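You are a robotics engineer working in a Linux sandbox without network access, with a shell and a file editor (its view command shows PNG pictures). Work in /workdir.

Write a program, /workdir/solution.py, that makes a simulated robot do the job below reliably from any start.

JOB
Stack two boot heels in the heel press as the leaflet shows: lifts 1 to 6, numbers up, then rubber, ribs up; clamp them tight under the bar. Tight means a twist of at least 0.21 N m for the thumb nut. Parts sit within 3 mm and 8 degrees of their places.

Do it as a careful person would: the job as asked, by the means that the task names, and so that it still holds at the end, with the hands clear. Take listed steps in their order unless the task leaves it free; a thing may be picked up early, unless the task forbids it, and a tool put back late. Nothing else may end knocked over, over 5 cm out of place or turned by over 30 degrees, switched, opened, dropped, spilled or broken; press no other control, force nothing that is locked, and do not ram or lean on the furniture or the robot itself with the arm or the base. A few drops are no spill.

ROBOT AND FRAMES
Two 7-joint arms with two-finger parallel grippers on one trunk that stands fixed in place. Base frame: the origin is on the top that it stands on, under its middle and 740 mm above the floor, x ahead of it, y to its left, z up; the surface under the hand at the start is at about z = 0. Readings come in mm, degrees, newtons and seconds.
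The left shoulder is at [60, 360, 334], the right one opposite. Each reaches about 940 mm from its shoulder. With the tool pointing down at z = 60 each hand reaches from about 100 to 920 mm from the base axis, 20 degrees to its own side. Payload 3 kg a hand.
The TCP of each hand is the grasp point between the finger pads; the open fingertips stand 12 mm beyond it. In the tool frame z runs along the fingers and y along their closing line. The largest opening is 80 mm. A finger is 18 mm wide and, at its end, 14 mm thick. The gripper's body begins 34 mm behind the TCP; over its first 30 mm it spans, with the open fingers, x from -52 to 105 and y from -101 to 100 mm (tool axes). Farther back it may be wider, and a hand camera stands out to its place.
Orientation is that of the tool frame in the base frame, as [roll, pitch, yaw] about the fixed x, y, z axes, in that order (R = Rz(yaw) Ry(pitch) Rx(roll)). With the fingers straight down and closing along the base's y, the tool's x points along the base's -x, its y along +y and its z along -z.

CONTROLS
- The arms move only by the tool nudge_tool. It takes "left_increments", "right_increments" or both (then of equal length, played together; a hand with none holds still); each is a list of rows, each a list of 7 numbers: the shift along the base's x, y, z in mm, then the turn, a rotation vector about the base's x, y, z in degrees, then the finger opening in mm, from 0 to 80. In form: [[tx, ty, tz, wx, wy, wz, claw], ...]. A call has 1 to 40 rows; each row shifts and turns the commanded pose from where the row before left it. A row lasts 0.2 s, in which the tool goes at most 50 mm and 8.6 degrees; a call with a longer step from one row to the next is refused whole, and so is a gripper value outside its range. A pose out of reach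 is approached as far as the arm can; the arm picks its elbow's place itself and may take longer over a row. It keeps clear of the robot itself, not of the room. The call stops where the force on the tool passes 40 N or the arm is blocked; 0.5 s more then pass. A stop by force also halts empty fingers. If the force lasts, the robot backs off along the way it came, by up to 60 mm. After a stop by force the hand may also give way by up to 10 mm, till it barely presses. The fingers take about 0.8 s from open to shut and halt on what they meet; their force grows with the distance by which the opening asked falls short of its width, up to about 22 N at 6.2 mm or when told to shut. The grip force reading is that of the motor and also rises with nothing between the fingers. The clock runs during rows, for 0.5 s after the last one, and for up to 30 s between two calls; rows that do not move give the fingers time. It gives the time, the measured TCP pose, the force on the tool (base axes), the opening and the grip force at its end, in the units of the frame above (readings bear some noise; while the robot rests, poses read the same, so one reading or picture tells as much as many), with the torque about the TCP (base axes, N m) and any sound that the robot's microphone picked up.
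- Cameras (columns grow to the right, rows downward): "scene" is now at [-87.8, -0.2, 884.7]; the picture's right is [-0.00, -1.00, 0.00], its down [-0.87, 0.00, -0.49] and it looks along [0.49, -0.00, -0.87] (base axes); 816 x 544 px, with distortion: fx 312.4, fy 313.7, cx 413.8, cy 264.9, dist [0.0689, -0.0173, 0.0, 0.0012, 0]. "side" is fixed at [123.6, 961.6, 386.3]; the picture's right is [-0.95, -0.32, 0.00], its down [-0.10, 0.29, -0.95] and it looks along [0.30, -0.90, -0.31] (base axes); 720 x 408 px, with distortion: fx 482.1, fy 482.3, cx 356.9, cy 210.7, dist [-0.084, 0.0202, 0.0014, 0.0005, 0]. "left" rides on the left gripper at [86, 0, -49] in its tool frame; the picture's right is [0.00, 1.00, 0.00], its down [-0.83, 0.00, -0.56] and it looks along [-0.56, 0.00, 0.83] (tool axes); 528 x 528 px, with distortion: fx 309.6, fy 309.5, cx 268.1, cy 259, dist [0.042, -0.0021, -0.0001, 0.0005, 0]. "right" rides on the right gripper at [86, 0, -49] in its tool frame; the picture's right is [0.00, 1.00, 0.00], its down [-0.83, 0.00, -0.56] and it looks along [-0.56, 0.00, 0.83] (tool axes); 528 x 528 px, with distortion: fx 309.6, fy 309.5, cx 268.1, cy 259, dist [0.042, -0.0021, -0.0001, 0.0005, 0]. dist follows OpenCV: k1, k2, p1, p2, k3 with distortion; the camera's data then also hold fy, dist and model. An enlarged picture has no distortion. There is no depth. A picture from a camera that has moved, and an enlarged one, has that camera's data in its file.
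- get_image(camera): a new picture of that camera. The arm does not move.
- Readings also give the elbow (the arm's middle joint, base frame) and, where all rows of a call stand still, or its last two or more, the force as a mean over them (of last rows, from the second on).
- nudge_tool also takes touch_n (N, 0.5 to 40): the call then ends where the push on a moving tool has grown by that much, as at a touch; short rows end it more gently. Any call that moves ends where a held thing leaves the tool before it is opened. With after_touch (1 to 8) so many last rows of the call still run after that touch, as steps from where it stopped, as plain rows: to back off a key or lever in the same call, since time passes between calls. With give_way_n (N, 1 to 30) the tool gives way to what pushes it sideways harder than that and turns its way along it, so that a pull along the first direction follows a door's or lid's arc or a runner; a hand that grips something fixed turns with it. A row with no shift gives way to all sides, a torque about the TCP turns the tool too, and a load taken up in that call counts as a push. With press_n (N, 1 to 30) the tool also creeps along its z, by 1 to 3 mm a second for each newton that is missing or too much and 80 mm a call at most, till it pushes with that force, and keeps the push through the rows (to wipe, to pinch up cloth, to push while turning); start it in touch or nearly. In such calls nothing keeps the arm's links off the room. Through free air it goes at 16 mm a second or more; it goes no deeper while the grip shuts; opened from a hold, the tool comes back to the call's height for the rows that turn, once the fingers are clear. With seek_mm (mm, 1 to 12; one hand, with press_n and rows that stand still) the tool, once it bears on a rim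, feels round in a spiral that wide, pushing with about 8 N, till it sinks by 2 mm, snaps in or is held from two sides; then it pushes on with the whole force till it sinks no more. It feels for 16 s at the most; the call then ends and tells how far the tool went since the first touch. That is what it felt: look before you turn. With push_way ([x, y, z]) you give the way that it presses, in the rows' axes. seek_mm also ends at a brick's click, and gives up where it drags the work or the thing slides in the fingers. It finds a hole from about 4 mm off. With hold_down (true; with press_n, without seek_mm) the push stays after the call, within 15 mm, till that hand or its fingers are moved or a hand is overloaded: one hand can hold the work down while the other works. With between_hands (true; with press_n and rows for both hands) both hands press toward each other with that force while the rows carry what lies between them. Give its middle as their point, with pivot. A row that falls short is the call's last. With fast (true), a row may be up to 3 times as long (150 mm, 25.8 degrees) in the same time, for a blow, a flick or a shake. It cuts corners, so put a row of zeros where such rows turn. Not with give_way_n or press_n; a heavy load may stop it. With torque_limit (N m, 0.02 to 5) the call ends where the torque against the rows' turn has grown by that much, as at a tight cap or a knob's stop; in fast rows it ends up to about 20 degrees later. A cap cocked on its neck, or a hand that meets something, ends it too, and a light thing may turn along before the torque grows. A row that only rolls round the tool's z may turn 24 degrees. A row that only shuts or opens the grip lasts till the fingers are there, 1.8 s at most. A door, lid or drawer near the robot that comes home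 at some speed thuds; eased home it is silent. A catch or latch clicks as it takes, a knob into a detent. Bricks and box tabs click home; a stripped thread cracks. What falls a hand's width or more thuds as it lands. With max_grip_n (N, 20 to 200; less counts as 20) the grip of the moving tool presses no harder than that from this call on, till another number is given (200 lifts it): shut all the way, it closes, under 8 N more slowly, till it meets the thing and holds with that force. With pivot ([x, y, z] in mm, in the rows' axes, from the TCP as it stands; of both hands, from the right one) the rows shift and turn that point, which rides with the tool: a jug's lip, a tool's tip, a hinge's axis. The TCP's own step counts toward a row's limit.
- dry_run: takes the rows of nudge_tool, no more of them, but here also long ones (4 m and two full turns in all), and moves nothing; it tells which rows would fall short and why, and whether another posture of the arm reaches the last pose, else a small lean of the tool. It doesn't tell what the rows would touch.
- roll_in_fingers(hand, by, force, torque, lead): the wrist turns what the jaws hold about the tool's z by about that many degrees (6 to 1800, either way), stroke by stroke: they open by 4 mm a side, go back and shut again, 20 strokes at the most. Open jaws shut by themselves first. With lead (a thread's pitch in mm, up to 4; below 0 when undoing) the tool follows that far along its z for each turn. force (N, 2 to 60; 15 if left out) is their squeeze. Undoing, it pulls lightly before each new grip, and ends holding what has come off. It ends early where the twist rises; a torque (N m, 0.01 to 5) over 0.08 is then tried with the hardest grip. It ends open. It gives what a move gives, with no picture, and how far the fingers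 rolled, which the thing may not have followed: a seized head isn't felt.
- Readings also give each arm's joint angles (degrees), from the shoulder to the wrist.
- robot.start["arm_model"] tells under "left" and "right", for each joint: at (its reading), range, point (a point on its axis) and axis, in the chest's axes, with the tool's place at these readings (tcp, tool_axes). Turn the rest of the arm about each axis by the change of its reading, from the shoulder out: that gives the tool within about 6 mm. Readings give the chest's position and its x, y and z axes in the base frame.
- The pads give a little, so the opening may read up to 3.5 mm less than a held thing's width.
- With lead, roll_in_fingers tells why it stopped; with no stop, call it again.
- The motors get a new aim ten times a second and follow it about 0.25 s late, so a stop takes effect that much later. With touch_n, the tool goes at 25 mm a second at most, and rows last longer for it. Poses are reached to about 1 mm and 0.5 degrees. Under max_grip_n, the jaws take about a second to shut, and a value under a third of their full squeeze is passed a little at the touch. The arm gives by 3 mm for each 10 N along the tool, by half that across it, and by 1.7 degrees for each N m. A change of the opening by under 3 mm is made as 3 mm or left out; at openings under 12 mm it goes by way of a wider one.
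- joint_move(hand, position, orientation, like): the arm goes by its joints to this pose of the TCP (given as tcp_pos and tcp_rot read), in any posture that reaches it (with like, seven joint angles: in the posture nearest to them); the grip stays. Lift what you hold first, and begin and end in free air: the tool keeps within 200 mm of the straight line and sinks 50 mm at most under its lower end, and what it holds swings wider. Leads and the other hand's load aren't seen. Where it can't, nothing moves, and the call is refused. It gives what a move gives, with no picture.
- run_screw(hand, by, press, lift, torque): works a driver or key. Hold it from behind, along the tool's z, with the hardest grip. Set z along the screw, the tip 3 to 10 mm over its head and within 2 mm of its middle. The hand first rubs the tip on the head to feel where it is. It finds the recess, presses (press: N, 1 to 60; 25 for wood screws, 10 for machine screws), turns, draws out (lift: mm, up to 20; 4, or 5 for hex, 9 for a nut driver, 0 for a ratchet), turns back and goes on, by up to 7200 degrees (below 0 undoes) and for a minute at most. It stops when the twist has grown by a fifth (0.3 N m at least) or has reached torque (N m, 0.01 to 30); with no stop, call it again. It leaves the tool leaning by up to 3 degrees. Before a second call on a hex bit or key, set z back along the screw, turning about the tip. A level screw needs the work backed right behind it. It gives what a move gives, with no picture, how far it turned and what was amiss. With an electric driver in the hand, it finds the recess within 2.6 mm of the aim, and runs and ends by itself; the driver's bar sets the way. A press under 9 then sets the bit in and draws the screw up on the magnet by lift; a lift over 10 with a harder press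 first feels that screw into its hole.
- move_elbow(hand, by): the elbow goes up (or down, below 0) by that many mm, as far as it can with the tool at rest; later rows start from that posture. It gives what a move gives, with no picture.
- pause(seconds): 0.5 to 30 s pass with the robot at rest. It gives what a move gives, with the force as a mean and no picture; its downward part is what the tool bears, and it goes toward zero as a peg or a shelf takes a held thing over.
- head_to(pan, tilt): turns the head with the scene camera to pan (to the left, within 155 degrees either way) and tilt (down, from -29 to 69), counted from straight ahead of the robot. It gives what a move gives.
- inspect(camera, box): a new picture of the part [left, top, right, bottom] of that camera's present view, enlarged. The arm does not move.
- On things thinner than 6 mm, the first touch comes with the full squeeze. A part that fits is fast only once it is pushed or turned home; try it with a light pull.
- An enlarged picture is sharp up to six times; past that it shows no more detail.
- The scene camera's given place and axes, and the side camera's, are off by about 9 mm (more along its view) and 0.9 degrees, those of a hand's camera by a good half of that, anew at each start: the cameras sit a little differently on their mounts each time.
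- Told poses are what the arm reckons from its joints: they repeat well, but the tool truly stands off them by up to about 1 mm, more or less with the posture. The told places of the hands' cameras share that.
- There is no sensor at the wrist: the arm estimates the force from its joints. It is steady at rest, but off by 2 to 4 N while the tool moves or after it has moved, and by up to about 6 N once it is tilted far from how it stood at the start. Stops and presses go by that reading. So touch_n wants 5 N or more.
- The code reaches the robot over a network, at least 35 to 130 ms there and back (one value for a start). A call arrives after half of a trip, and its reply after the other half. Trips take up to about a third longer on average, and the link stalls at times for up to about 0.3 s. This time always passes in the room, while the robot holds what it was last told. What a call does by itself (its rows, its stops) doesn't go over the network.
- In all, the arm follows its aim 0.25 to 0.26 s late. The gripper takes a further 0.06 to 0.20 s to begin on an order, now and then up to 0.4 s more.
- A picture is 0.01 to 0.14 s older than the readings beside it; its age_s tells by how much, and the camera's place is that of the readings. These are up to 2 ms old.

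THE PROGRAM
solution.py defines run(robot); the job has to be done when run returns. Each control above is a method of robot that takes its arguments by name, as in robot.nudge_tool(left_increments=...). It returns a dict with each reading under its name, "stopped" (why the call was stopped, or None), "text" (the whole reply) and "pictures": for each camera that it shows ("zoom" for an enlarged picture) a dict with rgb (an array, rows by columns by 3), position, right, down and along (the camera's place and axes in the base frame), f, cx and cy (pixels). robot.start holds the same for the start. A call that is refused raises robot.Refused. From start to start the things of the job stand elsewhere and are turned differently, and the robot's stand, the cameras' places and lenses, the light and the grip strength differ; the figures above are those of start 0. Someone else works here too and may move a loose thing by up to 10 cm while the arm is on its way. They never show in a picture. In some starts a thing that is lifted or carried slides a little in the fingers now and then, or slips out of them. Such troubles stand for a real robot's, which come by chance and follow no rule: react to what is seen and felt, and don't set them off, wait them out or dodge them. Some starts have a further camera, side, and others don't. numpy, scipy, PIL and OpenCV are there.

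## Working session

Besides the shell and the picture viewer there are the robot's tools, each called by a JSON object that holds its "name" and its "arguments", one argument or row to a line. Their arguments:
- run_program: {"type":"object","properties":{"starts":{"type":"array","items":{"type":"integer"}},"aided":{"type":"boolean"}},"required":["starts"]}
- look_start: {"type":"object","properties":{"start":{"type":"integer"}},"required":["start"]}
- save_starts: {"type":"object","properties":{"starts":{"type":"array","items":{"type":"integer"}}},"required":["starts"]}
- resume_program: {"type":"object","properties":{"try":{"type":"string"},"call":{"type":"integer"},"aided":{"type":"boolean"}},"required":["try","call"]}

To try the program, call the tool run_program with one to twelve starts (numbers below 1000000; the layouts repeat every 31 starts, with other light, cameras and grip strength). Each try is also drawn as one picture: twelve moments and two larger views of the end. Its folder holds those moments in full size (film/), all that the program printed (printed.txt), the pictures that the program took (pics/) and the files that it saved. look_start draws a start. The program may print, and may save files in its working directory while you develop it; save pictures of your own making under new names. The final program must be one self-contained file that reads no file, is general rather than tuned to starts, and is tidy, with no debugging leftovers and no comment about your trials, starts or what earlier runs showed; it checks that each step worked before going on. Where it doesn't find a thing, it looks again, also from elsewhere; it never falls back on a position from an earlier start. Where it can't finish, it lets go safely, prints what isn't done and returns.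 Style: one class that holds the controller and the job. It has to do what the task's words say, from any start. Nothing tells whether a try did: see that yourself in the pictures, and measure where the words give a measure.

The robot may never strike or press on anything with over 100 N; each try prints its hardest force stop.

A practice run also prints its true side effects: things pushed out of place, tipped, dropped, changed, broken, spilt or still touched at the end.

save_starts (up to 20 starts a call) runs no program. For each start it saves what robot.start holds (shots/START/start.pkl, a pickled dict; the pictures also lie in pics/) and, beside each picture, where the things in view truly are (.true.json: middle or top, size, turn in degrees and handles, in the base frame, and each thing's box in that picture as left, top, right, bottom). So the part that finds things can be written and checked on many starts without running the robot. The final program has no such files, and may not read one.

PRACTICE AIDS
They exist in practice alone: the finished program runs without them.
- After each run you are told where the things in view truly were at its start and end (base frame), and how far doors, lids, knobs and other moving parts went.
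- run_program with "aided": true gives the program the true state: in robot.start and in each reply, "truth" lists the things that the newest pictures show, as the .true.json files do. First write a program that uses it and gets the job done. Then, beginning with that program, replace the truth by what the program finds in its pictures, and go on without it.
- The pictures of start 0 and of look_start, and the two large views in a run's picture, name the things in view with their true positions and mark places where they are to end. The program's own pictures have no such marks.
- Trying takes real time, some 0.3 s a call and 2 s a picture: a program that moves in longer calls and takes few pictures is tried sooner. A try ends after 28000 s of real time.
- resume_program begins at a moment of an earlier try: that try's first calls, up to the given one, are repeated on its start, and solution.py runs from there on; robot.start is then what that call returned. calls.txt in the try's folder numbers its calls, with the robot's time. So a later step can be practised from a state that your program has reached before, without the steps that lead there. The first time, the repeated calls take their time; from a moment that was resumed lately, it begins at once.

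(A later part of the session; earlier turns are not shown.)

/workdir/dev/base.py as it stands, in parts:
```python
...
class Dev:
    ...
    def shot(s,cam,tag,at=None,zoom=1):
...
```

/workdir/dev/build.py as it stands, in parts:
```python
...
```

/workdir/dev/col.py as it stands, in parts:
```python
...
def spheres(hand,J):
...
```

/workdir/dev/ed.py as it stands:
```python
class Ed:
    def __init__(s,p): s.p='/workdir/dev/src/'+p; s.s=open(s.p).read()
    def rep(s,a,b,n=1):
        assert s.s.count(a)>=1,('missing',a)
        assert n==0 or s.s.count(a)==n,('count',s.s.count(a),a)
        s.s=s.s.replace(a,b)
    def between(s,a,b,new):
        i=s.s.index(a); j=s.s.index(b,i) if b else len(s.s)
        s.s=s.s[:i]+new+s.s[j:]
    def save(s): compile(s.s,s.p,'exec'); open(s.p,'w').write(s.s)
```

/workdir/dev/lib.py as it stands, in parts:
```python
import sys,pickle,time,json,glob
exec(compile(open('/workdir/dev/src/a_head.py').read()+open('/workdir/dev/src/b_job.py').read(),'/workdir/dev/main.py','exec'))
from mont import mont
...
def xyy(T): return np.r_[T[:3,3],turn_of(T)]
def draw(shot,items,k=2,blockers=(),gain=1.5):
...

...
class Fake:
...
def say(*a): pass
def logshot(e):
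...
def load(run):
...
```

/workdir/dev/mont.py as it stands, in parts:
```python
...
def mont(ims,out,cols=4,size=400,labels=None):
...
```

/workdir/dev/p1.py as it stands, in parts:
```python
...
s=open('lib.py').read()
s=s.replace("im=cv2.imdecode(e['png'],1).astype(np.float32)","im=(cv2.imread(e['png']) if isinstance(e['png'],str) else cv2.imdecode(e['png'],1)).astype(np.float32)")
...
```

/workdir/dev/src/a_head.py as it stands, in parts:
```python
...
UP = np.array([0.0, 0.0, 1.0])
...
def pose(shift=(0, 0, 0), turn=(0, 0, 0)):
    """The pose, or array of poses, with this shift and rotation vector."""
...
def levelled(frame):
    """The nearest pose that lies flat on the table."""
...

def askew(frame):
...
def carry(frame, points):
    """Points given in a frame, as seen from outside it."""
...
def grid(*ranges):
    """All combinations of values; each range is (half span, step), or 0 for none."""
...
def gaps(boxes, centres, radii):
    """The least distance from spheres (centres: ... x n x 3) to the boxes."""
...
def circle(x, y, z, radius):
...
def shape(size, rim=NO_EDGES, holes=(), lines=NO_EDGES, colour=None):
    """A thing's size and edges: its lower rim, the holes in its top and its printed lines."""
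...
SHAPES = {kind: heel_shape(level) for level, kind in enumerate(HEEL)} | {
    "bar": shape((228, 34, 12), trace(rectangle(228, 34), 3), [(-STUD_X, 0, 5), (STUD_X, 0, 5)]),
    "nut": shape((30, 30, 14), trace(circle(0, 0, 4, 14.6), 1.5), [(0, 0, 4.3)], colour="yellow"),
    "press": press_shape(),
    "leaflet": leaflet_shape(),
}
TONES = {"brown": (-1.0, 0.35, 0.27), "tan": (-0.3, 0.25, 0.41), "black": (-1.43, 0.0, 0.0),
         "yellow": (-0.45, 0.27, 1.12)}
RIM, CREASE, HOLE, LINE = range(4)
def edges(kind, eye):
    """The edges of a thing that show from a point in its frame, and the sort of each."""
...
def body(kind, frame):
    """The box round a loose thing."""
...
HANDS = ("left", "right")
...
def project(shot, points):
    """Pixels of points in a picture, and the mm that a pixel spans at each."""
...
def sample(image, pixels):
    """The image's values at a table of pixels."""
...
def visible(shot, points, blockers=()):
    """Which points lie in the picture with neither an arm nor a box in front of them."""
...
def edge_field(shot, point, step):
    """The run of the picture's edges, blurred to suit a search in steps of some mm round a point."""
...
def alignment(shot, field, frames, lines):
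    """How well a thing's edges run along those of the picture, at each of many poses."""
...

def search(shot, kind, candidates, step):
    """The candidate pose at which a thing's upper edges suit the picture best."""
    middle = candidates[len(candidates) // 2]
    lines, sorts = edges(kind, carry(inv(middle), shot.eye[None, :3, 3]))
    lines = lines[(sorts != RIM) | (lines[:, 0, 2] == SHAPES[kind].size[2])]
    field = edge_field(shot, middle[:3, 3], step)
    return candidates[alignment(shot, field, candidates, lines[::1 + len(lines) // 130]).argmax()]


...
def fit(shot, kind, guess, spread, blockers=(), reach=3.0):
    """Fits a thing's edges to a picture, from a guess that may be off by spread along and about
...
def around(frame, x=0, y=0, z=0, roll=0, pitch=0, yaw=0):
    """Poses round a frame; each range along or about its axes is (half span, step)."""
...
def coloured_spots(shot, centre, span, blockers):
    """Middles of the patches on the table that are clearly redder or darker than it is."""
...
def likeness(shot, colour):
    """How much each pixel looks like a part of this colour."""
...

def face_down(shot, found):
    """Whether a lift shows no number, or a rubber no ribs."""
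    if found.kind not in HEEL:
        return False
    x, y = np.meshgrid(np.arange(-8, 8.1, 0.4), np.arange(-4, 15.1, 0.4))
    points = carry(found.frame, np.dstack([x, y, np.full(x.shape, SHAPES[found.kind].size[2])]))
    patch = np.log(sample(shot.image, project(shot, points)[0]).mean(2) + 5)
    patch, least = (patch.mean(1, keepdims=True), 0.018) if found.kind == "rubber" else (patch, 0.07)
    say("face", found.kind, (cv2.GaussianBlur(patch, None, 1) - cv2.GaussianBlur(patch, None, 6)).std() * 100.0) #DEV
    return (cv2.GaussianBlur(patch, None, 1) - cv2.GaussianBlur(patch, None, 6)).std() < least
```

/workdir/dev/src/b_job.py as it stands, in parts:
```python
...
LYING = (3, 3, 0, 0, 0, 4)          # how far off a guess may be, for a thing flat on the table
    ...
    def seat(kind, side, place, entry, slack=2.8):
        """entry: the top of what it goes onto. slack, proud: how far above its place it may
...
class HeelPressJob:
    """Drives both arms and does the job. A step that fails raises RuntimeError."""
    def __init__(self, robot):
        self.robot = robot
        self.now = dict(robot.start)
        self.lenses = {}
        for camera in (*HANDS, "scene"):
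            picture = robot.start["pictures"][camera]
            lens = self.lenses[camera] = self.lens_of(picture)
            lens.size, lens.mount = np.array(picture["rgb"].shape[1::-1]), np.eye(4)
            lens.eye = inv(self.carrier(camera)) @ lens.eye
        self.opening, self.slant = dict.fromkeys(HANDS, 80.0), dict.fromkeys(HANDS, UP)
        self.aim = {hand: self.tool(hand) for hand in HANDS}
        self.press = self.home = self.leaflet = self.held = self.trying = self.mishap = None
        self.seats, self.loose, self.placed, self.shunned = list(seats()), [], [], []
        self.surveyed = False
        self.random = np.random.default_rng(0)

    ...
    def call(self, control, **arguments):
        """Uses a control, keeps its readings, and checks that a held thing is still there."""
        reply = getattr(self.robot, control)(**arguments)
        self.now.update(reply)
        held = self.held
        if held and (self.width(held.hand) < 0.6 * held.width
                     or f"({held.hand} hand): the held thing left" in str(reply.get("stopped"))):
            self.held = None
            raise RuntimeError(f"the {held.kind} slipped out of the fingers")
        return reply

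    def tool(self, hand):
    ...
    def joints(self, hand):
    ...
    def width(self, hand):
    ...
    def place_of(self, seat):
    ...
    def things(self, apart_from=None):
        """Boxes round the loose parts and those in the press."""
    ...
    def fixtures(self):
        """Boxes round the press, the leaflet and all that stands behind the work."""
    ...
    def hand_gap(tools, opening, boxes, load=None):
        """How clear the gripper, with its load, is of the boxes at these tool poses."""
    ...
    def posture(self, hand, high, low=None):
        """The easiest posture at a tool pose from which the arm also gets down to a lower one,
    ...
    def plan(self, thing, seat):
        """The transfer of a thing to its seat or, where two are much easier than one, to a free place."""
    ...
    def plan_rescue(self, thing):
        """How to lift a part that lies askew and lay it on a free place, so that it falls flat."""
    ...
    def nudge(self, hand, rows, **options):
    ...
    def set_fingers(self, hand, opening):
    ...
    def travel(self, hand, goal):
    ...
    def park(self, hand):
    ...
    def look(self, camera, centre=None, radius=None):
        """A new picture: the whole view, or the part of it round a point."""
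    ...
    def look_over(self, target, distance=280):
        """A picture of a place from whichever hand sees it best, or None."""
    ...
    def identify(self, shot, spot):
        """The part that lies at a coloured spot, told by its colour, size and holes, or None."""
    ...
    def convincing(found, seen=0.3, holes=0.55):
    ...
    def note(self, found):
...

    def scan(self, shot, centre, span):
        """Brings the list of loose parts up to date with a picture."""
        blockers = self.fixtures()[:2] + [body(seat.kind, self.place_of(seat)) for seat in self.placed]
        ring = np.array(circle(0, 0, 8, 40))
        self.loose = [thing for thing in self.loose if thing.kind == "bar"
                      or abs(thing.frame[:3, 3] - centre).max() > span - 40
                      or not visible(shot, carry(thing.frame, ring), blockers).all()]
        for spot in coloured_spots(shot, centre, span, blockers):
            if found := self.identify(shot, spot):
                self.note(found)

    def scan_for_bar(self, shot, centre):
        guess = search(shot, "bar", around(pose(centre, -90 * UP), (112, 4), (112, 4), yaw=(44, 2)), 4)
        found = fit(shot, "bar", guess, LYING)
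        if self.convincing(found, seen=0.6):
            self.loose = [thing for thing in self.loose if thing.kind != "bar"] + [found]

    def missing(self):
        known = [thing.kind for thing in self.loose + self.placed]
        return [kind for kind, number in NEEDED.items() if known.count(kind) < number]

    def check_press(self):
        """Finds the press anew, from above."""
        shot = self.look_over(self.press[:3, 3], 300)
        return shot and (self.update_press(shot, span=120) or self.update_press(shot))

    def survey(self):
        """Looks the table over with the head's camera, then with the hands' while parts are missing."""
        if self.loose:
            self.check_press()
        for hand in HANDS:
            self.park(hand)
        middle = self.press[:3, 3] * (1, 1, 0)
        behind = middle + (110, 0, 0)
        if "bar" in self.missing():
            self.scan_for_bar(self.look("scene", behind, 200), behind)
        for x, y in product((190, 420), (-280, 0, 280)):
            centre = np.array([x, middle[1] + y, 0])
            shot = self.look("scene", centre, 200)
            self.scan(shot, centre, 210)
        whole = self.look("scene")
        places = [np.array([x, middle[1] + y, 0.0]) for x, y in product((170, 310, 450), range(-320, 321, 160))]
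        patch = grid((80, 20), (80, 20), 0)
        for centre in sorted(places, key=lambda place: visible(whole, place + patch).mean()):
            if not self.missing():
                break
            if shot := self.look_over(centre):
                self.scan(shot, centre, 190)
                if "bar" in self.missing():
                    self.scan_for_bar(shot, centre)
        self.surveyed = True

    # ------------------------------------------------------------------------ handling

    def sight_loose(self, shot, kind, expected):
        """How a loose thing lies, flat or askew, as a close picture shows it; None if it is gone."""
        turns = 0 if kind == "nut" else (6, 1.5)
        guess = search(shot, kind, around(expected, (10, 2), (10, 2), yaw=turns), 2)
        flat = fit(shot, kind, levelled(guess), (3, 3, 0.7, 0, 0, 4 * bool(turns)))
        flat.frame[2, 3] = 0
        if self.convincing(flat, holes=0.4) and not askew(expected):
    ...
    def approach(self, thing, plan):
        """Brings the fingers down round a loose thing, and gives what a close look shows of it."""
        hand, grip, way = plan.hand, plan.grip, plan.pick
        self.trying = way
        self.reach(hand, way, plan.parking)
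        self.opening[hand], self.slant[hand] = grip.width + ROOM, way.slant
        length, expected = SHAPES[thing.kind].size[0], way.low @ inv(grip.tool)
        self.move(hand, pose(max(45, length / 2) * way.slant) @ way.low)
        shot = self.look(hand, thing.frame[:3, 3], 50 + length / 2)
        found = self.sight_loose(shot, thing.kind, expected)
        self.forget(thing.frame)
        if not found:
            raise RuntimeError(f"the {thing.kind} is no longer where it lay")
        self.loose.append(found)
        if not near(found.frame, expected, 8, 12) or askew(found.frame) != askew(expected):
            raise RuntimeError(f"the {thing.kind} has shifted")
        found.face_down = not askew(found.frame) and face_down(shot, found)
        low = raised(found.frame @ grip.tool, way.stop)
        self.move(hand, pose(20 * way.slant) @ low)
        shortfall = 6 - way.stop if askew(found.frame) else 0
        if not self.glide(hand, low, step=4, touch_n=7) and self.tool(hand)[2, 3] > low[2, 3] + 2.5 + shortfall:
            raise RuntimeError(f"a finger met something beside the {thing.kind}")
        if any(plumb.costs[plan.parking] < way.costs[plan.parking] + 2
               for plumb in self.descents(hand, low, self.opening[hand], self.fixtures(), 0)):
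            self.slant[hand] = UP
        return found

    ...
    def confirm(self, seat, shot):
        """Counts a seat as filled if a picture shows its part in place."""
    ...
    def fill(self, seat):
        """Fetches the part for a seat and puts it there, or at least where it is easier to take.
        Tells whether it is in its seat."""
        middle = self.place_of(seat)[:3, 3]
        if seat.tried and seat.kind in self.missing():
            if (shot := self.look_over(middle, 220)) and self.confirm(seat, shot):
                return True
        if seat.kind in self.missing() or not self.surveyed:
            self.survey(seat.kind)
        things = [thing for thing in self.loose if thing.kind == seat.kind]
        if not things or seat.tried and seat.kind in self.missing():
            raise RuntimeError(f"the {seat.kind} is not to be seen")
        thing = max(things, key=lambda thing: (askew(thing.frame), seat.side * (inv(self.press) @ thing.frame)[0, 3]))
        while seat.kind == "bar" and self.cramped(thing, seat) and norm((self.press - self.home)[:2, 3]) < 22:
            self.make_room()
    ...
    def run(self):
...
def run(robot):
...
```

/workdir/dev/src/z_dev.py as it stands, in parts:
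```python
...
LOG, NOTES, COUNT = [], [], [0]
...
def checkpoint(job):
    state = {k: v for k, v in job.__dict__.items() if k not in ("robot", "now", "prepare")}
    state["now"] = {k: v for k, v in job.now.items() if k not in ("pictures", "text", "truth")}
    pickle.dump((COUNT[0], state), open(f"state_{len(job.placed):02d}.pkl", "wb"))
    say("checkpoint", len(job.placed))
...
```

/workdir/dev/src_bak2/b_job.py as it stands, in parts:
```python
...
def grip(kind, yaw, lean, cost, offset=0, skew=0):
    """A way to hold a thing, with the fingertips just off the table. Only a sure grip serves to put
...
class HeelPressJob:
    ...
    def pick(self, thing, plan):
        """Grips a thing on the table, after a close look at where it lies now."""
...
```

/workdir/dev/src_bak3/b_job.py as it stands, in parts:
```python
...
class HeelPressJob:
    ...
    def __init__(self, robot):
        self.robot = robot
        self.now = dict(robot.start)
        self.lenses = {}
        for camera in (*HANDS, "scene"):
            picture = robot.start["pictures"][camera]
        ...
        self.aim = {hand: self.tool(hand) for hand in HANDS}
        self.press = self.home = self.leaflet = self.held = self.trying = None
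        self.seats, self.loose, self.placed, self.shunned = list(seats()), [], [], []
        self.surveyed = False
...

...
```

```bash
cd /workdir/dev; cat >> t.py <<'E'
E
sed -i 's/^        for col in TONES: R.*/&\n        if R[m.colour,m.colour][-1]<0.6: print(run,n,L.index(e) if 0 else e["png"].split("\/")[-1],m.colour,np.median(sample(shot.image,px),(0,1)),np.percentile(shot.image,92,axis=(0,1)))/' t.py; python3 t.py | head -14
```

```text
035_15 3 37.png tan [62.27 45.26 34.29] [131. 138. 137.]
035_15 4 61.png tan [131. 135. 136.] [138. 144. 142.]
035_17 3 38.png tan [82.   60.88 45.14] [164. 159. 140.]
035_17 4 52.png tan [63.97 47.49 33.01] [147. 145. 129.]
035_44 3 170.png tan [164.68 128.38  42.81] [147. 146. 136.]
035_44 4 186.png tan [189.75 192.59 183.56] [201. 202. 192.]
037_34 17 169.png yellow [62.27 46.11  9.12] [178. 179. 173.]
037_55 17 123.png yellow [61.29 47.94 11.16] [170. 177. 179.]
037_61 16 138.png yellow [60.   46.84  9.2 ] [146. 154. 153.]
037_61 17 143.png yellow [64.11 50.58 10.5 ] [177. 187. 185.]
('brown', 'brown') 49 [0.79 0.86 0.92 0.97 0.99]
('brown', 'tan') 49 [0.2  0.25 0.37 0.45 0.47]
('brown', 'black') 49 [0.02 0.02 0.05 0.07 0.08]
('brown', 'yellow') 49 [0.   0.   0.   0.01 0.01]
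```

```bash
cd /workdir/dev; cat > ed2.py <<'E'
from ed import Ed
e=Ed('a_head.py')
e.rep('''def search(shot, kind, candidates, step):
    """The candidate pose at which a thing's upper edges suit the picture best."""
    middle = candidates[len(candidates) // 2]
    lines, sorts = edges(kind, carry(inv(middle), shot.eye[None, :3, 3]))
    lines = lines[(sorts != RIM) | (lines[:, 0, 2] == SHAPES[kind].size[2])]
    field = edge_field(shot, middle[:3, 3], step)
    return candidates[alignment(shot, field, candidates, lines[::1 + len(lines) // 130]).argmax()]
''','''def upper_edges(kind, most):
    """At most so many points of the edges on a thing's top."""
    lines = edges(kind, 1000 * UP)[0]
    return lines[::1 + len(lines) // most]


def search(shot, kind, candidates, step):
    """The candidate pose at which a thing's upper edges suit the picture best."""
    field = edge_field(shot, candidates[len(candidates) // 2, :3, 3], step)
    return candidates[alignment(shot, field, candidates, upper_edges(kind, 130)).argmax()]
''')
e.save()
E
cat > t.py <<'E'
from lib import *
for kind in ('press','bar','nut','lift 1','leaflet'):
    for eye in ([0,0,1000],[300,-300,300]):
        lines, sorts = edges(kind, np.array([eye],float))
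        a=lines[(sorts != RIM) | (lines[:, 0, 2] == SHAPES[kind].size[2])]
        print(kind,len(a),len(lines),np.unique(a[:,0,2].round())[:4])
E
python3 t.py
```

```text
press 428 428 [14.]
press 428 537 [14.]
bar 201 201 [12.]
bar 201 288 [12.]
nut 74 74 [14.]
nut 74 105 [14.]
lift 1 132 132 [7.]
lift 1 132 187 [7.]
leaflet 158 158 [ 6. 14. 30. 46.]
leaflet 158 158 [ 6. 14. 30. 46.]
```

```bash
cd /workdir/dev; python3 ed2.py; cat > ed3.py <<'E'
from ed import Ed
e=Ed('a_head.py')
e.rep('''def face_down(shot, found):''','''def has_colour(shot, kind, frame):
    """Whether the top of a thing at this pose is nearer to its own colour than to another part's."""
    model = SHAPES[kind]
    pixels = project(shot, carry(frame, model.rim[None, :, 0] * (0.75, 0.75, 0) + model.size * UP))[0]
    return model.colour in (None, max(TONES, key=lambda colour: np.median(sample(likeness(shot, colour), pixels))))


def evidence(shot, colour, known):
    """The likeness, but no more than even odds where an arm or a known box may account for it."""
    ceiling = np.ones(shot.image.shape[:2], np.float32)
    for solid in known:
        corners = project(shot, carry(solid.frame, grid(*[(half + 1, 2 * half + 2) for half in solid.half])))[0]
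        cv2.fillConvexPoly(ceiling, cv2.convexHull(corners.clip(-9000, 9000).astype(np.int32)), 0.45)
    for pixel, scale, radius in zip(*project(shot, shot.spheres[:, :3]), shot.spheres[:, 3]):
        if scale * shot.focal > 30:
            cv2.circle(ceiling, pixel.clip(-9000, 9000).astype(int).tolist(), int(radius / scale), 0.3, -1)
    result = np.minimum(likeness(shot, colour), ceiling)
    result[[0, -1]] = result[:, [0, -1]] = 0.3
    return result


def stray_seeds(shots, maps, kind, centre, random):
    """Clouds of poses, one for each of the likeliest places of a fallen part near a centre."""
    if kind == "bar":
        for shot in shots:
            flat = search(shot, kind, around(pose(centre), (120, 6), (120, 6), yaw=(88, 4)), 6)
            shifts = np.outer(random.uniform(0, 60, 3000), (shot.eye - flat)[:3, 3] / shot.eye[2, 3])
            yield pose(shifts) @ flat @ pose(random.normal(0, (12, 4, 1), (3000, 3)), random.normal(0, (8, 14, 3), (3000, 3)))
        return
    points = grid((140, 5), (140, 5), (30, 5)) + centre + 33 * UP
    votes = np.ones(len(points))
    for shot, image in zip(shots, maps):
        smooth = cv2.GaussianBlur(image, None, 7 / project(shot, centre[None])[1][0])
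        votes *= sample(smooth, project(shot, points.reshape(57, -1, 3))[0]).ravel()
    for _ in range(4):
        peak = points[votes.argmax()]
        votes[norm(points - peak, axis=1) < 30] = 0
        turns = Rotation.random(3000, random_state=random).as_rotvec(degrees=True)
        yield pose(random.normal(peak, 5, (3000, 3)), turns) @ pose(-SHAPES[kind].size * UP / 2)


def find_stray(shots, kind, centre, known, random):
    """The likeliest poses of a part that lies anyhow near a centre, from pictures of several sides."""
    model, lines, found = SHAPES[kind], upper_edges(kind, 70), []
    maps = [evidence(shot, model.colour, known) for shot in shots] if model.colour else []
    rim, middle = model.rim[::len(model.rim) // 20, 0] * (1, 1, 0), model.size * UP / 2
    rings = np.r_[0.4 * rim + 2 * middle, 0.8 * rim + 2 * middle, 1.15 * rim + middle, 1.35 * rim + middle]
    weights = np.repeat([1, 1, -1, -1], len(rim)) / len(rim) / 2
    steps = (8, 6, 4, 3, 2, 1.5, 1, 1)
    fields = {step: [edge_field(shot, centre, step) for shot in shots] for step in steps}
    for frames in stray_seeds(shots, maps, kind, centre, random):
        for step in steps:
            frames = frames[(frames[:, 2, 2] > -0.1) & (carry(frames, rim)[..., 2].min(1) > -4)]
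            scores = sum(alignment(shot, field, frames, lines) for shot, field in zip(shots, fields[step]))
            for shot, image in zip(shots, maps):
                scores += sample(image, project(shot, carry(frames, rings))[0]) @ weights
            best = frames[scores.argsort()[::-1][:10 * int(step) + 20]]
            jolts = random.normal(0, step, (2000, 6)) * random.random((2000, 1))
            frames = random.choice(best, 2000) @ pose(jolts[:, :3] / 2, jolts[:, 3:] * 100 / model.size[0])
        found.append((scores.max() / len(shots), best[0]))
    say("stray", kind, [(round(s, 2), f[:3, 3].round()) for s, f in found]) #DEV
    return [frame for _, frame in sorted(found, key=lambda item: -item[0])]


def face_down(shot, found):''')
e.save()
E
python3 ed3.py
cat > t.py <<'E'
from lib import *
import lib
lib.say=print
job=HeelPressJob(Fake(0)); L=load('037_46')
c,st=pickle.load(open('/workdir/runs/037_start46/state_13.pkl','rb')); job.__dict__.update(st)
centre=np.array([480,200,0.])
shots=[logshot(L[i]) for i in (108,109,116)]
known=[b for b in job.things() ]
known=[body(t.kind,t.frame) for t in job.loose if t.kind!='rubber']+[body(s.kind,job.place_of(s)) for s in job.placed]
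for sub in ([0,1,2],[1,2],[0,2]):
    t=time.time(); S=[shots[i] for i in sub]
    F=find_stray(S,'rubber',centre,known,np.random.default_rng(0))
    print(time.time()-t)
    for f in F:
        print(xyy(f),[ (round(g.seen,2),round(g.match,2),round(g.holes,2)) for g in [fit(s,'rubber',f,(1,1,1,2,2,2),reach=2) for s in S]])
mont([draw(s,[('rubber',f) for f in F],k=1,gain=1) for s in shots],'/tmp/m.png',3,520,['a','b','c'])
E
python3 t.py
```

```text
stray rubber [(np.float64(1.45), array([533., 201.,  11.])), (np.float64(1.05), array([527., 202.,  22.])), (np.float64(1.0), array([533., 202.,  14.])), (np.float64(1.21), array([535., 201.,   7.]))]
1.8741238117218018
[533.02 201.36  10.55 -16.5  -25.99  76.92] [(np.float64(1.0), np.float64(0.91), np.float64(0.81)), (np.float64(1.0), np.float64(0.97), np.float64(0.73)), (np.float64(1.0), np.float64(0.97), np.float64(0.96))]
[534.57 201.41   6.88 -17.84 -17.94  75.89] [(np.float64(1.0), np.float64(0.67), np.float64(0.81)), (np.float64(1.0), np.float64(1.0), np.float64(0.5)), (np.float64(1.0), np.float64(0.93), np.float64(0.96))]
[527.03 201.61  22.39 -38.42   4.27  67.94] [(np.float64(1.0), np.float64(0.55), np.float64(0.12)), (np.float64(1.0), np.float64(0.72), np.float64(0.04)), (np.float64(1.0), np.float64(0.47), np.float64(0.35))]
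[533.28 202.05  13.67  26.36 -21.58 -32.16] [(np.float64(1.0), np.float64(0.47), np.float64(0.12)), (np.float64(1.0), np.float64(0.54), np.float64(0.58)), (np.float64(1.0), np.float64(0.38), np.float64(0.42))]
stray rubber [(np.float64(1.47), array([533., 201.,  10.])), (np.float64(1.2), array([529., 201.,  18.])), (np.float64(0.93), array([534., 202.,  14.])), (np.float64(0.81), array([505., 203.,  59.]))]
1.2878868579864502
[533.15 201.3    9.92 -18.03 -27.68  76.09] [(np.float64(1.0), np.float64(0.97), np.float64(0.81)), (np.float64(1.0), np.float64(0.96), np.float64(0.96))]
[528.99 201.09  18.36 -34.39  -5.84  69.29] [(np.float64(1.0), np.float64(0.71), np.float64(0.31)), (np.float64(1.0), np.float64(0.66), np.float64(0.35))]
[533.56 202.43  14.22  12.64 -18.4  -13.3 ] [(np.float64(1.0), np.float64(0.46), np.float64(0.19)), (np.float64(1.0), np.float64(0.47), np.float64(0.08))]
[504.97 203.27  59.16  34.32 -82.22  75.89] [(np.float64(1.0), np.float64(0.5), np.float64(1.0)), (np.float64(1.0), np.float64(0.2), np.float64(0.19))]
stray rubber [(np.float64(1.46), array([531., 201.,  14.])), (np.float64(1.26), array([526., 197.,  24.])), (np.float64(1.35), array([535., 203.,   8.])), (np.float64(1.05), array([533., 200.,  11.]))]
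1.2711968421936035
[531.23 200.66  13.63 -11.13 -27.74  78.67] [(np.float64(1.0), np.float64(0.91), np.float64(0.73)), (np.float64(1.0), np.float64(0.97), np.float64(0.96))]
[535.   203.18   7.9   -4.52 -32.69  78.77] [(np.float64(1.0), np.float64(0.88), np.float64(0.65)), (np.float64(1.0), np.float64(0.95), np.float64(0.92))]
[525.92 197.46  23.65 -31.29 -33.52  69.18] [(np.float64(0.99), np.float64(0.69), np.float64(0.62)), (np.float64(1.0), np.float64(0.97), np.float64(0.92))]
[533.38 200.06  11.05 -34.84 -13.51 164.16] [(np.float64(1.0), np.float64(0.54), np.float64(0.19)), (np.float64(1.0), np.float64(0.37), np.float64(0.12))]
```

```bash
cd /workdir/dev; cat > ed4.py <<'E'
from ed import Ed
e=Ed('b_job.py')
e.rep("self.trying = self.mishap = None","self.trying = None\n        self.last_handled = None")
e.rep("""        held = self.held
        if held and (self.width(held.hand) < 0.6 * held.width
                     or f"({held.hand} hand): the held thing left" in str(reply.get("stopped"))):
            self.held = None
            raise RuntimeError(f"the {held.kind} slipped out of the fingers")
""","""        if held := self.held:
            self.last_handled = self.tool(held.hand)[:3, 3] * (1, 1, 0)
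            if (self.width(held.hand) < 0.6 * held.width
                    or f"({held.hand} hand): the held thing left" in str(reply.get("stopped"))):
                self.held = None
                raise RuntimeError(f"the {held.kind} slipped out of the fingers")
""")
e.rep("""        hand, grip, way = plan.hand, plan.grip, plan.pick
        self.trying = way
""","""        hand, grip, way = plan.hand, plan.grip, plan.pick
        self.trying, self.last_handled = way, thing.frame[:3, 3] * (1, 1, 0)
""")
e.between("    def scan(self, shot, centre, span):","    def missing(self):",'''    def scan(self, shot, centre, span):
        """Brings the list of parts that lie flat on the table up to date with a picture."""
        strays = [thing for thing in self.loose if askew(thing.frame)]
        blockers = (self.fixtures()[:2] + [body(seat.kind, self.place_of(seat)) for seat in self.placed]
                    + [body(thing.kind, thing.frame) for thing in strays])
        ring = np.array(circle(0, 0, 8, 40))
        self.loose = [thing for thing in self.loose if thing.kind == "bar" or askew(thing.frame)
                      or abs(thing.frame[:3, 3] - centre).max() > span - 40
                      or not visible(shot, carry(thing.frame, ring), blockers).all()]
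        for spot in coloured_spots(shot, centre, span, blockers):
            if found := self.identify(shot, spot):
                self.note(found)

    def scan_for_bar(self, shot, centre):
        guess = search(shot, "bar", around(pose(centre, -90 * UP), (112, 4), (112, 4), yaw=(44, 2)), 4)
        found = fit(shot, "bar", guess, LYING)
        if self.convincing(found, seen=0.6):
            self.loose = [thing for thing in self.loose if thing.kind != "bar"] + [found]

    def scan_for_stray(self, shots, kind, centre):
        """Notes a part that has fallen onto or against something. Tells whether there is one."""
        known = self.things()
        for frame in stray_poses(shots, kind, centre, known, self.random):
            if gaps(known, carry(frame, SHAPES[kind].size[None] * UP / 2), 0) > 1:
                for shot in shots:
                    found = fit(shot, kind, frame, (1, 1, 1, 2, 2, 2), reach=2)
                    if self.convincing(found, seen=0.6) and has_colour(shot, kind, frame):
                        self.loose.append(Record(kind=kind, frame=frame if askew(frame) else levelled(frame)))
                        return True
        return False

''')
e.between("    def survey(self):","    # ------------------------------------------------------------------------ handling",'''    def survey(self, wanted):
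        """Looks the table over with the head's camera, then with the hands' while parts are missing."""
        if self.loose:
            self.check_press()
        for hand in HANDS:
            self.park(hand)
        middle, lately = self.press[1, 3], self.last_handled
        if "bar" in self.missing():
            behind = self.press[:3, 3] * (1, 1, 0) + (110, 0, 0)
            self.scan_for_bar(self.look("scene", behind, 200), behind)
        fields = [np.array([x, middle + y, 0]) for x, y in product((190, 420), (-280, 0, 280))]
        fields += [] if lately is None else [lately]
        far, close = [self.look("scene", centre, 200) for centre in fields], []
        for shot, centre in zip(far, fields):
            self.scan(shot, centre, 210)
        places = [np.array([x, middle + y, 0]) for x, y in product((170, 310, 450), range(-320, 321, 160))]
        if lately is None:
            whole = self.look("scene")
            places.sort(key=lambda place: visible(whole, place + grid((80, 20), (80, 20), 0)).mean())
        else:
            places += [lately + (0, -50, 0), lately + (0, 50, 0)]
            places.sort(key=lambda place: norm(place - lately))
        self.surveyed = True
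        for centre in places:
            if self.missing() and (shot := self.look_over(centre)):
                self.scan(shot, centre, 190)
                if "bar" in self.missing():
                    self.scan_for_bar(shot, centre)
                close = [shot, *close[:1]]
                shots = close + [far[cdist([centre], fields).argmin()]]
                if lately is not None and wanted in self.missing() and self.scan_for_stray(shots, wanted, centre):
                    return

''')
e.rep("""            if (shot := self.look_over(middle, 220)) and self.confirm(seat, shot):
                return True""","""            shot = self.look_over(middle, 220)
            if shot and has_colour(shot, seat.kind, self.place_of(seat)) and self.confirm(seat, shot):
                return True""")
e.save()
e=Ed('a_head.py')
e.rep("def find_stray(","def stray_poses(")
e.rep("def stray_seeds(shots, maps, kind, centre, random):","def stray_seeds(shots, maps, kind, centre, known, random):")
e.rep("stray_seeds(shots, maps, kind, centre, random)","stray_seeds(shots, maps, kind, centre, known, random)")
e.rep("    votes = np.ones(len(points))\n","    votes = 1.0 * (gaps(known, points[:, None], 0) > 1)\n")
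e.save()
E
python3 ed4.py
cat > t.py <<'E'
from lib import *
import lib
lib.say=print
job=HeelPressJob(Fake(46)) if glob.glob('/workdir/shots/46') else HeelPressJob(Fake(15)); L=load('037_46')
c,st=pickle.load(open('/workdir/runs/037_start46/state_13.pkl','rb')); job.__dict__.update(st)
job.loose=[t for t in job.loose if t.kind!='rubber']
centre=np.array([480,200,0.])
shots=[logshot(L[i]) for i in (109,108,116)]
print(job.scan_for_stray(shots,'rubber',centre))
th=job.loose[-1]; print(xyy(th.frame),askew(th.frame))
t=time.time(); p=job.plan_rescue(th); print(time.time()-t,p.hand,p.cost,p.grip.width,p.grip.cost,p.pick.stop,p.put.stop); print(p.pick.low.round(2),p.put.low.round(2))
E
python3 t.py
```

```text
stray rubber [(np.float64(1.45), array([533., 201.,  11.])), (np.float64(1.1), array([527., 200.,  22.])), (np.float64(1.03), array([534., 202.,  11.])), (np.float64(1.0), array([535., 200.,   9.]))]
True
[532.83 201.24  10.94 -16.59 -25.95  76.94] True
2.0542235374450684 right 5.55260037185193 44.06772929346151 5.481018959851899 0.0 0.0
[[ -0.97  -0.     0.26 530.52]
 [  0.     1.     0.   200.29]
 [ -0.26   0.    -0.97  17.36]
 [  0.     0.     0.     1.  ]] [[   0.95    0.2    -0.25  412.08]
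 [   0.19   -0.98   -0.05 -205.63]
 [  -0.26    0.     -0.97   16.84]
 [   0.      0.      0.      1.  ]]
```

```bash
cd /workdir/dev; cat > e16.py <<'E'
def EXPERIMENT(job):
    rng=np.random.default_rng(int(abs(job.now['left_tcp_pos'][0]*10+job.now['right_tcp_pos'][1]*1000))+SEED)
    todo={i:n for i,n in DROPS(rng).items()}
    real=job.thread
    def thread(seat,plan):
        i=[s is seat for s in job.seats].index(True)
        if not todo.get(i): return real(seat,plan)
        todo[i]-=1; seat.tried=True
        how=rng.choice(['press','press','leaflet','part']) if seat.kind!='bar' else rng.choice(['press','press','edge'])
        others=[t for t in job.loose]
        if how=='part' and not others: how='press'
        for _ in range(60):
            if how=='press': p=carry(job.press,np.array([[rng.uniform(-110,110),rng.uniform(-55,55),0]]))[0]
            elif how=='edge': p=carry(job.press,np.array([[rng.uniform(-60,60),rng.uniform(50,90),0]]))[0]
            elif how=='leaflet': p=carry(job.leaflet,np.array([[rng.uniform(-190,190),rng.uniform(-30,-10),0]]))[0]
            else: p=others[rng.integers(len(others))].frame[:3,3]+np.r_[rng.normal(0,16,2),0]
            tool=pose(turn=rng.uniform(-60,60)*UP)@plan.put.low; tool[:3,3]=(p[0],p[1],rng.uniform(125,150))
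            w=job.hand_gap(tool,80,job.fixtures(),job.held)>10 and job.posture(plan.hand,tool)
            if w and np.isfinite(w.costs[plan.parking]): break
        else: return real(seat,plan)
        job.travel(plan.hand,w.joints[plan.parking]); job.nudge(plan.hand,np.zeros((2,6)))
        job.held=None; job.set_fingers(plan.hand,80)
        print('DROP',i,seat.kind,how,p[:2].round(),'call',COUNT[0],'pic',len(LOG)); say('DROP',i,seat.kind,how,p[:2].round())
        raise RuntimeError('dropped')
    job.thread=thread
    job.run()
SEED=0
def DROPS(rng): return {int(i):1 for i in rng.choice(17,7,replace=False)}
E
python3 build.py dev - e16.py; cat brief.sh sl.sh
```

```text
# one-line digest of each try of a run
for d in /workdir/runs/$1*; do echo "== $(basename $d) $(tail -1 $d/printed.txt)"; python3 - $d <<'PY'
import sys,re
o=[]; last=None
for l in open(sys.argv[1]+'/notes.txt'):
    w=l.split()
    if len(w)<2: continue
    if w[1]=='plan':
        m=re.search(r'\] (left|right) ([\d.]+) \d (\w+)?',l); o.append(f" {w[3] if w[2]=='lift' else w[2][0].upper()}{m[1][0]}{float(m[2]):.0f}"+{'direct':'','slide':'~'}.get(m[3],'>'))
    elif w[1]=='thread': o.append('.')
    elif w[1]=='seek': o.append('s')
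    elif w[1]=='handover': o.append(' FLIP')
    elif w[1]=='room': o.append(' ROOM')
    elif w[1]=='strokes': o.append(f" S{w[3][0]}")
    elif w[1]=='twist': o.append('!' if float(w[4])>0.23 else '')
    elif w[1]=='TROUBLE':
        t=' '.join(w[2:])[:110]; o.append('+' if t==last and o[-1][-1] in '}+' else f" {{{w[0]} {t}}}"); last=t
    elif w[1]=='REFUSED': o.append(' REF')
print(''.join(o))
PY
done
# sl.sh RUN_START from to [f = with fits]
awk -F'[][]' -v a=$2 -v b=$3 '$2>=a && $2<=b' /workdir/runs/${1:0:3}_start${1:4}/notes.txt | { [ -n "$4" ] && cat || grep -v 'fit#'; } | sed 's/  */ /g; s/\[ /[/g; s/ \]/]/g' | cut -c1-150
```

{"name": "run_program", "arguments": {
  "starts": [0,33,35,39]
}}

```text
start 0: the program ran to its end; ended at 75 s after 35 calls; force stops 0; side effects: none; picture: runs/038_start0/film.png
truly, at the start (base frame, mm): heel press middle [232.0, 97.0, 44.0], turned -98.0 degrees; heel lift middle [211.0, 397.0, 4.0], turned -77.0 degrees; heel lift middle [426.0, -219.0, 4.0], turned -65.0 degrees; heel lift middle [197.0, -75.0, 4.0], turned -110.0 degrees; heel lift middle [335.0, 277.0, 4.0], turned -100.0 degrees; heel lift middle [238.0, -172.0, 4.0], turned -104.0 degrees; heel lift middle [428.0, 360.0, 4.0], turned -75.0 degrees; heel lift middle [315.0, -86.0, 4.0], turned -101.0 degrees; heel lift middle [223.0, 281.0, 4.0], turned -90.0 degrees; heel lift middle [461.0, -7.0, 4.0], turned -114.0 degrees; heel lift middle [318.0, 409.0, 4.0], turned -97.0 degrees; heel lift middle [465.0, 262.0, 4.0], turned -106.0 degrees; heel lift middle [413.0, -136.0, 4.0], turned -79.0 degrees; rubber top piece middle [444.0, 185.0, 3.0], turned -88.0 degrees; rubber top piece middle [314.0, -169.0, 3.0], turned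 -101.0 degrees; clamp bar middle [356.0, 109.0, 6.0], turned -78.0 degrees
truly, at the end (base frame, mm): heel press middle [232.0, 97.0, 44.0], turned -98.0 degrees; heel lift middle [211.0, 397.0, 4.0], turned -77.0 degrees; heel lift middle [426.0, -219.0, 4.0], turned -65.0 degrees; heel lift middle [197.0, -75.0, 4.0], turned -110.0 degrees; heel lift middle [335.0, 277.0, 4.0], turned -100.0 degrees; heel lift middle [238.0, -172.0, 4.0], turned -104.0 degrees; heel lift middle [428.0, 360.0, 4.0], turned -75.0 degrees; heel lift middle [315.0, -86.0, 4.0], turned -101.0 degrees; heel lift middle [223.0, 281.0, 4.0], turned -90.0 degrees; heel lift middle [461.0, -7.0, 4.0], turned -114.0 degrees; heel lift middle [318.0, 409.0, 4.0], turned -97.0 degrees; heel lift middle [465.0, 262.0, 4.0], turned -106.0 degrees; heel lift middle [413.0, -136.0, 4.0], turned -79.0 degrees; rubber top piece middle [444.0, 185.0, 3.0], turned -88.0 degrees; rubber top piece middle [314.0, -169.0, 3.0], turned -101.0 degrees; clamp bar middle [356.0, 109.0, 6.0], turned -78.0 degrees
Traceback (most recent call last):
  File "solution.py", line 1752, in run
    (EXPERIMENT or HeelPressJob.run)(job)
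    ~~~~~~~~~~~~~~~~~~~~~~~~~~~~~~~~^^^^^
  File "solution.py", line 1786, in EXPERIMENT
    job.run()
    ~~~~~~~^^
  File "solution.py", line 1681, in run
    checkpoint(self) #DEV
    ~~~~~~~~~~^^^^^^
  File "solution.py", line 1709, in checkpoint
    pickle.dump((COUNT[0], state), open(f"state_{len(job.placed):02d}.pkl", "wb"))
    ~~~~~~~~~~~^^^^^^^^^^^^^^^^^^^^^^^^^^^^^^^^^^^^^^^^^^^^^^^^^^^^^^^^^^^^^^^^^^^
AttributeError: Can't get local object 'EXPERIMENT.<locals>.thread'

calls 35 pictures 10 real 40 cpu 4 MB 193

start 33: the program ran to its end; ended at 72 s after 35 calls; force stops 0; side effects: none; picture: runs/038_start33/film.png
truly, at the start (base frame, mm): heel press middle [262.0, 102.0, 44.0], turned -103.0 degrees; heel lift middle [205.0, 416.0, 4.0], turned -93.0 degrees; heel lift middle [482.0, -178.0, 4.0], turned -110.0 degrees; heel lift middle [134.0, -29.0, 4.0], turned -107.0 degrees; heel lift middle [344.0, 292.0, 4.0], turned -93.0 degrees; heel lift middle [182.0, -125.0, 4.0], turned -53.0 degrees; heel lift middle [454.0, 372.0, 4.0], turned -64.0 degrees; heel lift middle [359.0, -106.0, 4.0], turned -85.0 degrees; heel lift middle [224.0, 288.0, 4.0], turned -54.0 degrees; heel lift middle [468.0, -11.0, 4.0], turned -93.0 degrees; heel lift middle [342.0, 412.0, 4.0], turned -86.0 degrees; heel lift middle [453.0, 248.0, 4.0], turned -96.0 degrees; heel lift middle [437.0, -96.0, 4.0], turned -89.0 degrees; rubber top piece middle [437.0, 166.0, 3.0], turned -83.0 degrees; rubber top piece middle [363.0, -192.0, 3.0], turned -92.0 degrees; clamp bar middle [368.0, 100.0, 6.0], turned -90.0 degrees
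truly, at the end (base frame, mm): heel press middle [262.0, 102.0, 44.0], turned -103.0 degrees; heel lift middle [205.0, 416.0, 4.0], turned -93.0 degrees; heel lift middle [482.0, -178.0, 4.0], turned -110.0 degrees; heel lift middle [134.0, -29.0, 4.0], turned -107.0 degrees; heel lift middle [344.0, 292.0, 4.0], turned -93.0 degrees; heel lift middle [182.0, -125.0, 4.0], turned -53.0 degrees; heel lift middle [454.0, 372.0, 4.0], turned -64.0 degrees; heel lift middle [359.0, -106.0, 4.0], turned -85.0 degrees; heel lift middle [224.0, 288.0, 4.0], turned -54.0 degrees; heel lift middle [468.0, -11.0, 4.0], turned -93.0 degrees; heel lift middle [342.0, 412.0, 4.0], turned -86.0 degrees; heel lift middle [453.0, 248.0, 4.0], turned -96.0 degrees; heel lift middle [437.0, -96.0, 4.0], turned -89.0 degrees; rubber top piece middle [437.0, 166.0, 3.0], turned -83.0 degrees; rubber top piece middle [363.0, -192.0, 3.0], turned -92.0 degrees; clamp bar middle [368.0, 100.0, 6.0], turned -90.0 degrees
Traceback (most recent call last):
  File "solution.py", line 1752, in run
    (EXPERIMENT or HeelPressJob.run)(job)
    ~~~~~~~~~~~~~~~~~~~~~~~~~~~~~~~~^^^^^
  File "solution.py", line 1786, in EXPERIMENT
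    job.run()
    ~~~~~~~^^
  File "solution.py", line 1681, in run
    checkpoint(self) #DEV
    ~~~~~~~~~~^^^^^^
  File "solution.py", line 1709, in checkpoint
    pickle.dump((COUNT[0], state), open(f"state_{len(job.placed):02d}.pkl", "wb"))
    ~~~~~~~~~~~^^^^^^^^^^^^^^^^^^^^^^^^^^^^^^^^^^^^^^^^^^^^^^^^^^^^^^^^^^^^^^^^^^^
AttributeError: Can't get local object 'EXPERIMENT.<locals>.thread'

calls 35 pictures 10 real 39 cpu 4 MB 193

start 35: the program ran to its end; ended at 69 s after 35 calls; force stops 0; side effects: none; picture: runs/038_start35/film.png
truly, at the start (base frame, mm): heel press middle [253.0, 90.0, 44.0], turned -96.0 degrees; heel lift middle [198.0, 412.0, 4.0], turned -110.0 degrees; heel lift middle [495.0, -191.0, 4.0], turned -86.0 degrees; heel lift middle [257.0, -84.0, 4.0], turned -94.0 degrees; heel lift middle [349.0, 274.0, 4.0], turned -100.0 degrees; heel lift middle [170.0, -195.0, 4.0], turned -86.0 degrees; heel lift middle [502.0, 368.0, 4.0], turned -70.0 degrees; heel lift middle [354.0, -82.0, 4.0], turned -72.0 degrees; heel lift middle [215.0, 281.0, 4.0], turned -107.0 degrees; heel lift middle [482.0, 36.0, 4.0], turned -88.0 degrees; heel lift middle [355.0, 404.0, 4.0], turned -83.0 degrees; heel lift middle [446.0, 281.0, 4.0], turned -67.0 degrees; heel lift middle [445.0, -54.0, 4.0], turned -103.0 degrees; rubber top piece middle [462.0, 193.0, 3.0], turned -95.0 degrees; rubber top piece middle [243.0, -184.0, 3.0], turned -66.0 degrees; clamp bar middle [368.0, 110.0, 6.0], turned -88.0 degrees
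truly, at the end (base frame, mm): heel press middle [253.0, 90.0, 44.0], turned -96.0 degrees; heel lift middle [198.0, 412.0, 4.0], turned -110.0 degrees; heel lift middle [495.0, -191.0, 4.0], turned -86.0 degrees; heel lift middle [257.0, -84.0, 4.0], turned -94.0 degrees; heel lift middle [349.0, 274.0, 4.0], turned -100.0 degrees; heel lift middle [170.0, -195.0, 4.0], turned -86.0 degrees; heel lift middle [502.0, 368.0, 4.0], turned -70.0 degrees; heel lift middle [354.0, -82.0, 4.0], turned -72.0 degrees; heel lift middle [215.0, 281.0, 4.0], turned -107.0 degrees; heel lift middle [482.0, 36.0, 4.0], turned -88.0 degrees; heel lift middle [355.0, 404.0, 4.0], turned -83.0 degrees; heel lift middle [446.0, 281.0, 4.0], turned -67.0 degrees; heel lift middle [445.0, -54.0, 4.0], turned -103.0 degrees; rubber top piece middle [462.0, 193.0, 3.0], turned -95.0 degrees; rubber top piece middle [243.0, -184.0, 3.0], turned -66.0 degrees; clamp bar middle [368.0, 110.0, 6.0], turned -88.0 degrees
Traceback (most recent call last):
  File "solution.py", line 1752, in run
    (EXPERIMENT or HeelPressJob.run)(job)
    ~~~~~~~~~~~~~~~~~~~~~~~~~~~~~~~~^^^^^
  File "solution.py", line 1786, in EXPERIMENT
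    job.run()
    ~~~~~~~^^
  File "solution.py", line 1681, in run
    checkpoint(self) #DEV
    ~~~~~~~~~~^^^^^^
  File "solution.py", line 1709, in checkpoint
    pickle.dump((COUNT[0], state), open(f"state_{len(job.placed):02d}.pkl", "wb"))
    ~~~~~~~~~~~^^^^^^^^^^^^^^^^^^^^^^^^^^^^^^^^^^^^^^^^^^^^^^^^^^^^^^^^^^^^^^^^^^^
AttributeError: Can't get local object 'EXPERIMENT.<locals>.thread'

calls 35 pictures 10 real 37 cpu 4 MB 192

start 39: the program ran to its end; ended at 74 s after 35 calls; force stops 0; side effects: none; picture: runs/038_start39/film.png
truly, at the start (base frame, mm): heel press middle [228.0, 109.0, 44.0], turned -94.0 degrees; heel lift middle [205.0, 377.0, 4.0], turned -120.0 degrees; heel lift middle [436.0, -220.0, 4.0], turned -57.0 degrees; heel lift middle [184.0, -92.0, 4.0], turned -68.0 degrees; heel lift middle [348.0, 289.0, 4.0], turned -99.0 degrees; heel lift middle [230.0, -194.0, 4.0], turned -111.0 degrees; heel lift middle [457.0, 411.0, 4.0], turned -119.0 degrees; heel lift middle [327.0, -84.0, 4.0], turned -108.0 degrees; heel lift middle [252.0, 280.0, 4.0], turned -90.0 degrees; heel lift middle [451.0, 13.0, 4.0], turned -109.0 degrees; heel lift middle [307.0, 419.0, 4.0], turned -81.0 degrees; heel lift middle [457.0, 299.0, 4.0], turned -87.0 degrees; heel lift middle [460.0, -91.0, 4.0], turned -79.0 degrees; rubber top piece middle [452.0, 234.0, 3.0], turned -100.0 degrees; rubber top piece middle [328.0, -182.0, 3.0], turned -79.0 degrees; clamp bar middle [363.0, 78.0, 6.0], turned -90.0 degrees
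truly, at the end (base frame, mm): heel press middle [228.0, 109.0, 44.0], turned -94.0 degrees; heel lift middle [205.0, 377.0, 4.0], turned -120.0 degrees; heel lift middle [436.0, -220.0, 4.0], turned -57.0 degrees; heel lift middle [184.0, -92.0, 4.0], turned -68.0 degrees; heel lift middle [348.0, 289.0, 4.0], turned -99.0 degrees; heel lift middle [230.0, -194.0, 4.0], turned -111.0 degrees; heel lift middle [457.0, 411.0, 4.0], turned -119.0 degrees; heel lift middle [327.0, -84.0, 4.0], turned -108.0 degrees; heel lift middle [252.0, 280.0, 4.0], turned -90.0 degrees; heel lift middle [451.0, 13.0, 4.0], turned -109.0 degrees; heel lift middle [307.0, 419.0, 4.0], turned -81.0 degrees; heel lift middle [457.0, 299.0, 4.0], turned -87.0 degrees; heel lift middle [460.0, -91.0, 4.0], turned -79.0 degrees; rubber top piece middle [452.0, 234.0, 3.0], turned -100.0 degrees; rubber top piece middle [328.0, -182.0, 3.0], turned -79.0 degrees; clamp bar middle [363.0, 78.0, 6.0], turned -90.0 degrees
Traceback (most recent call last):
  File "solution.py", line 1752, in run
    (EXPERIMENT or HeelPressJob.run)(job)
    ~~~~~~~~~~~~~~~~~~~~~~~~~~~~~~~~^^^^^
  File "solution.py", line 1786, in EXPERIMENT
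    job.run()
    ~~~~~~~^^
  File "solution.py", line 1681, in run
    checkpoint(self) #DEV
    ~~~~~~~~~~^^^^^^
  File "solution.py", line 1709, in checkpoint
    pickle.dump((COUNT[0], state), open(f"state_{len(job.placed):02d}.pkl", "wb"))
    ~~~~~~~~~~~^^^^^^^^^^^^^^^^^^^^^^^^^^^^^^^^^^^^^^^^^^^^^^^^^^^^^^^^^^^^^^^^^^^
AttributeError: Can't get local object 'EXPERIMENT.<locals>.thread'

calls 35 pictures 10 real 40 cpu 4 MB 192
```

```bash
cd /workdir/dev; sed -i 's/if k not in ("robot", "now", "prepare")}/if k not in ("robot", "now") and not callable(v)}/' src/z_dev.py; sed -i "s/    elif w\[1\]=='room'/    elif w[1]=='DROP': o.append(f' DROP{w[0]}')\n    elif w[1]=='stray': o.append('?')\n&/" brief.sh; python3 build.py dev - e16.py
```

```text
(no output)
```

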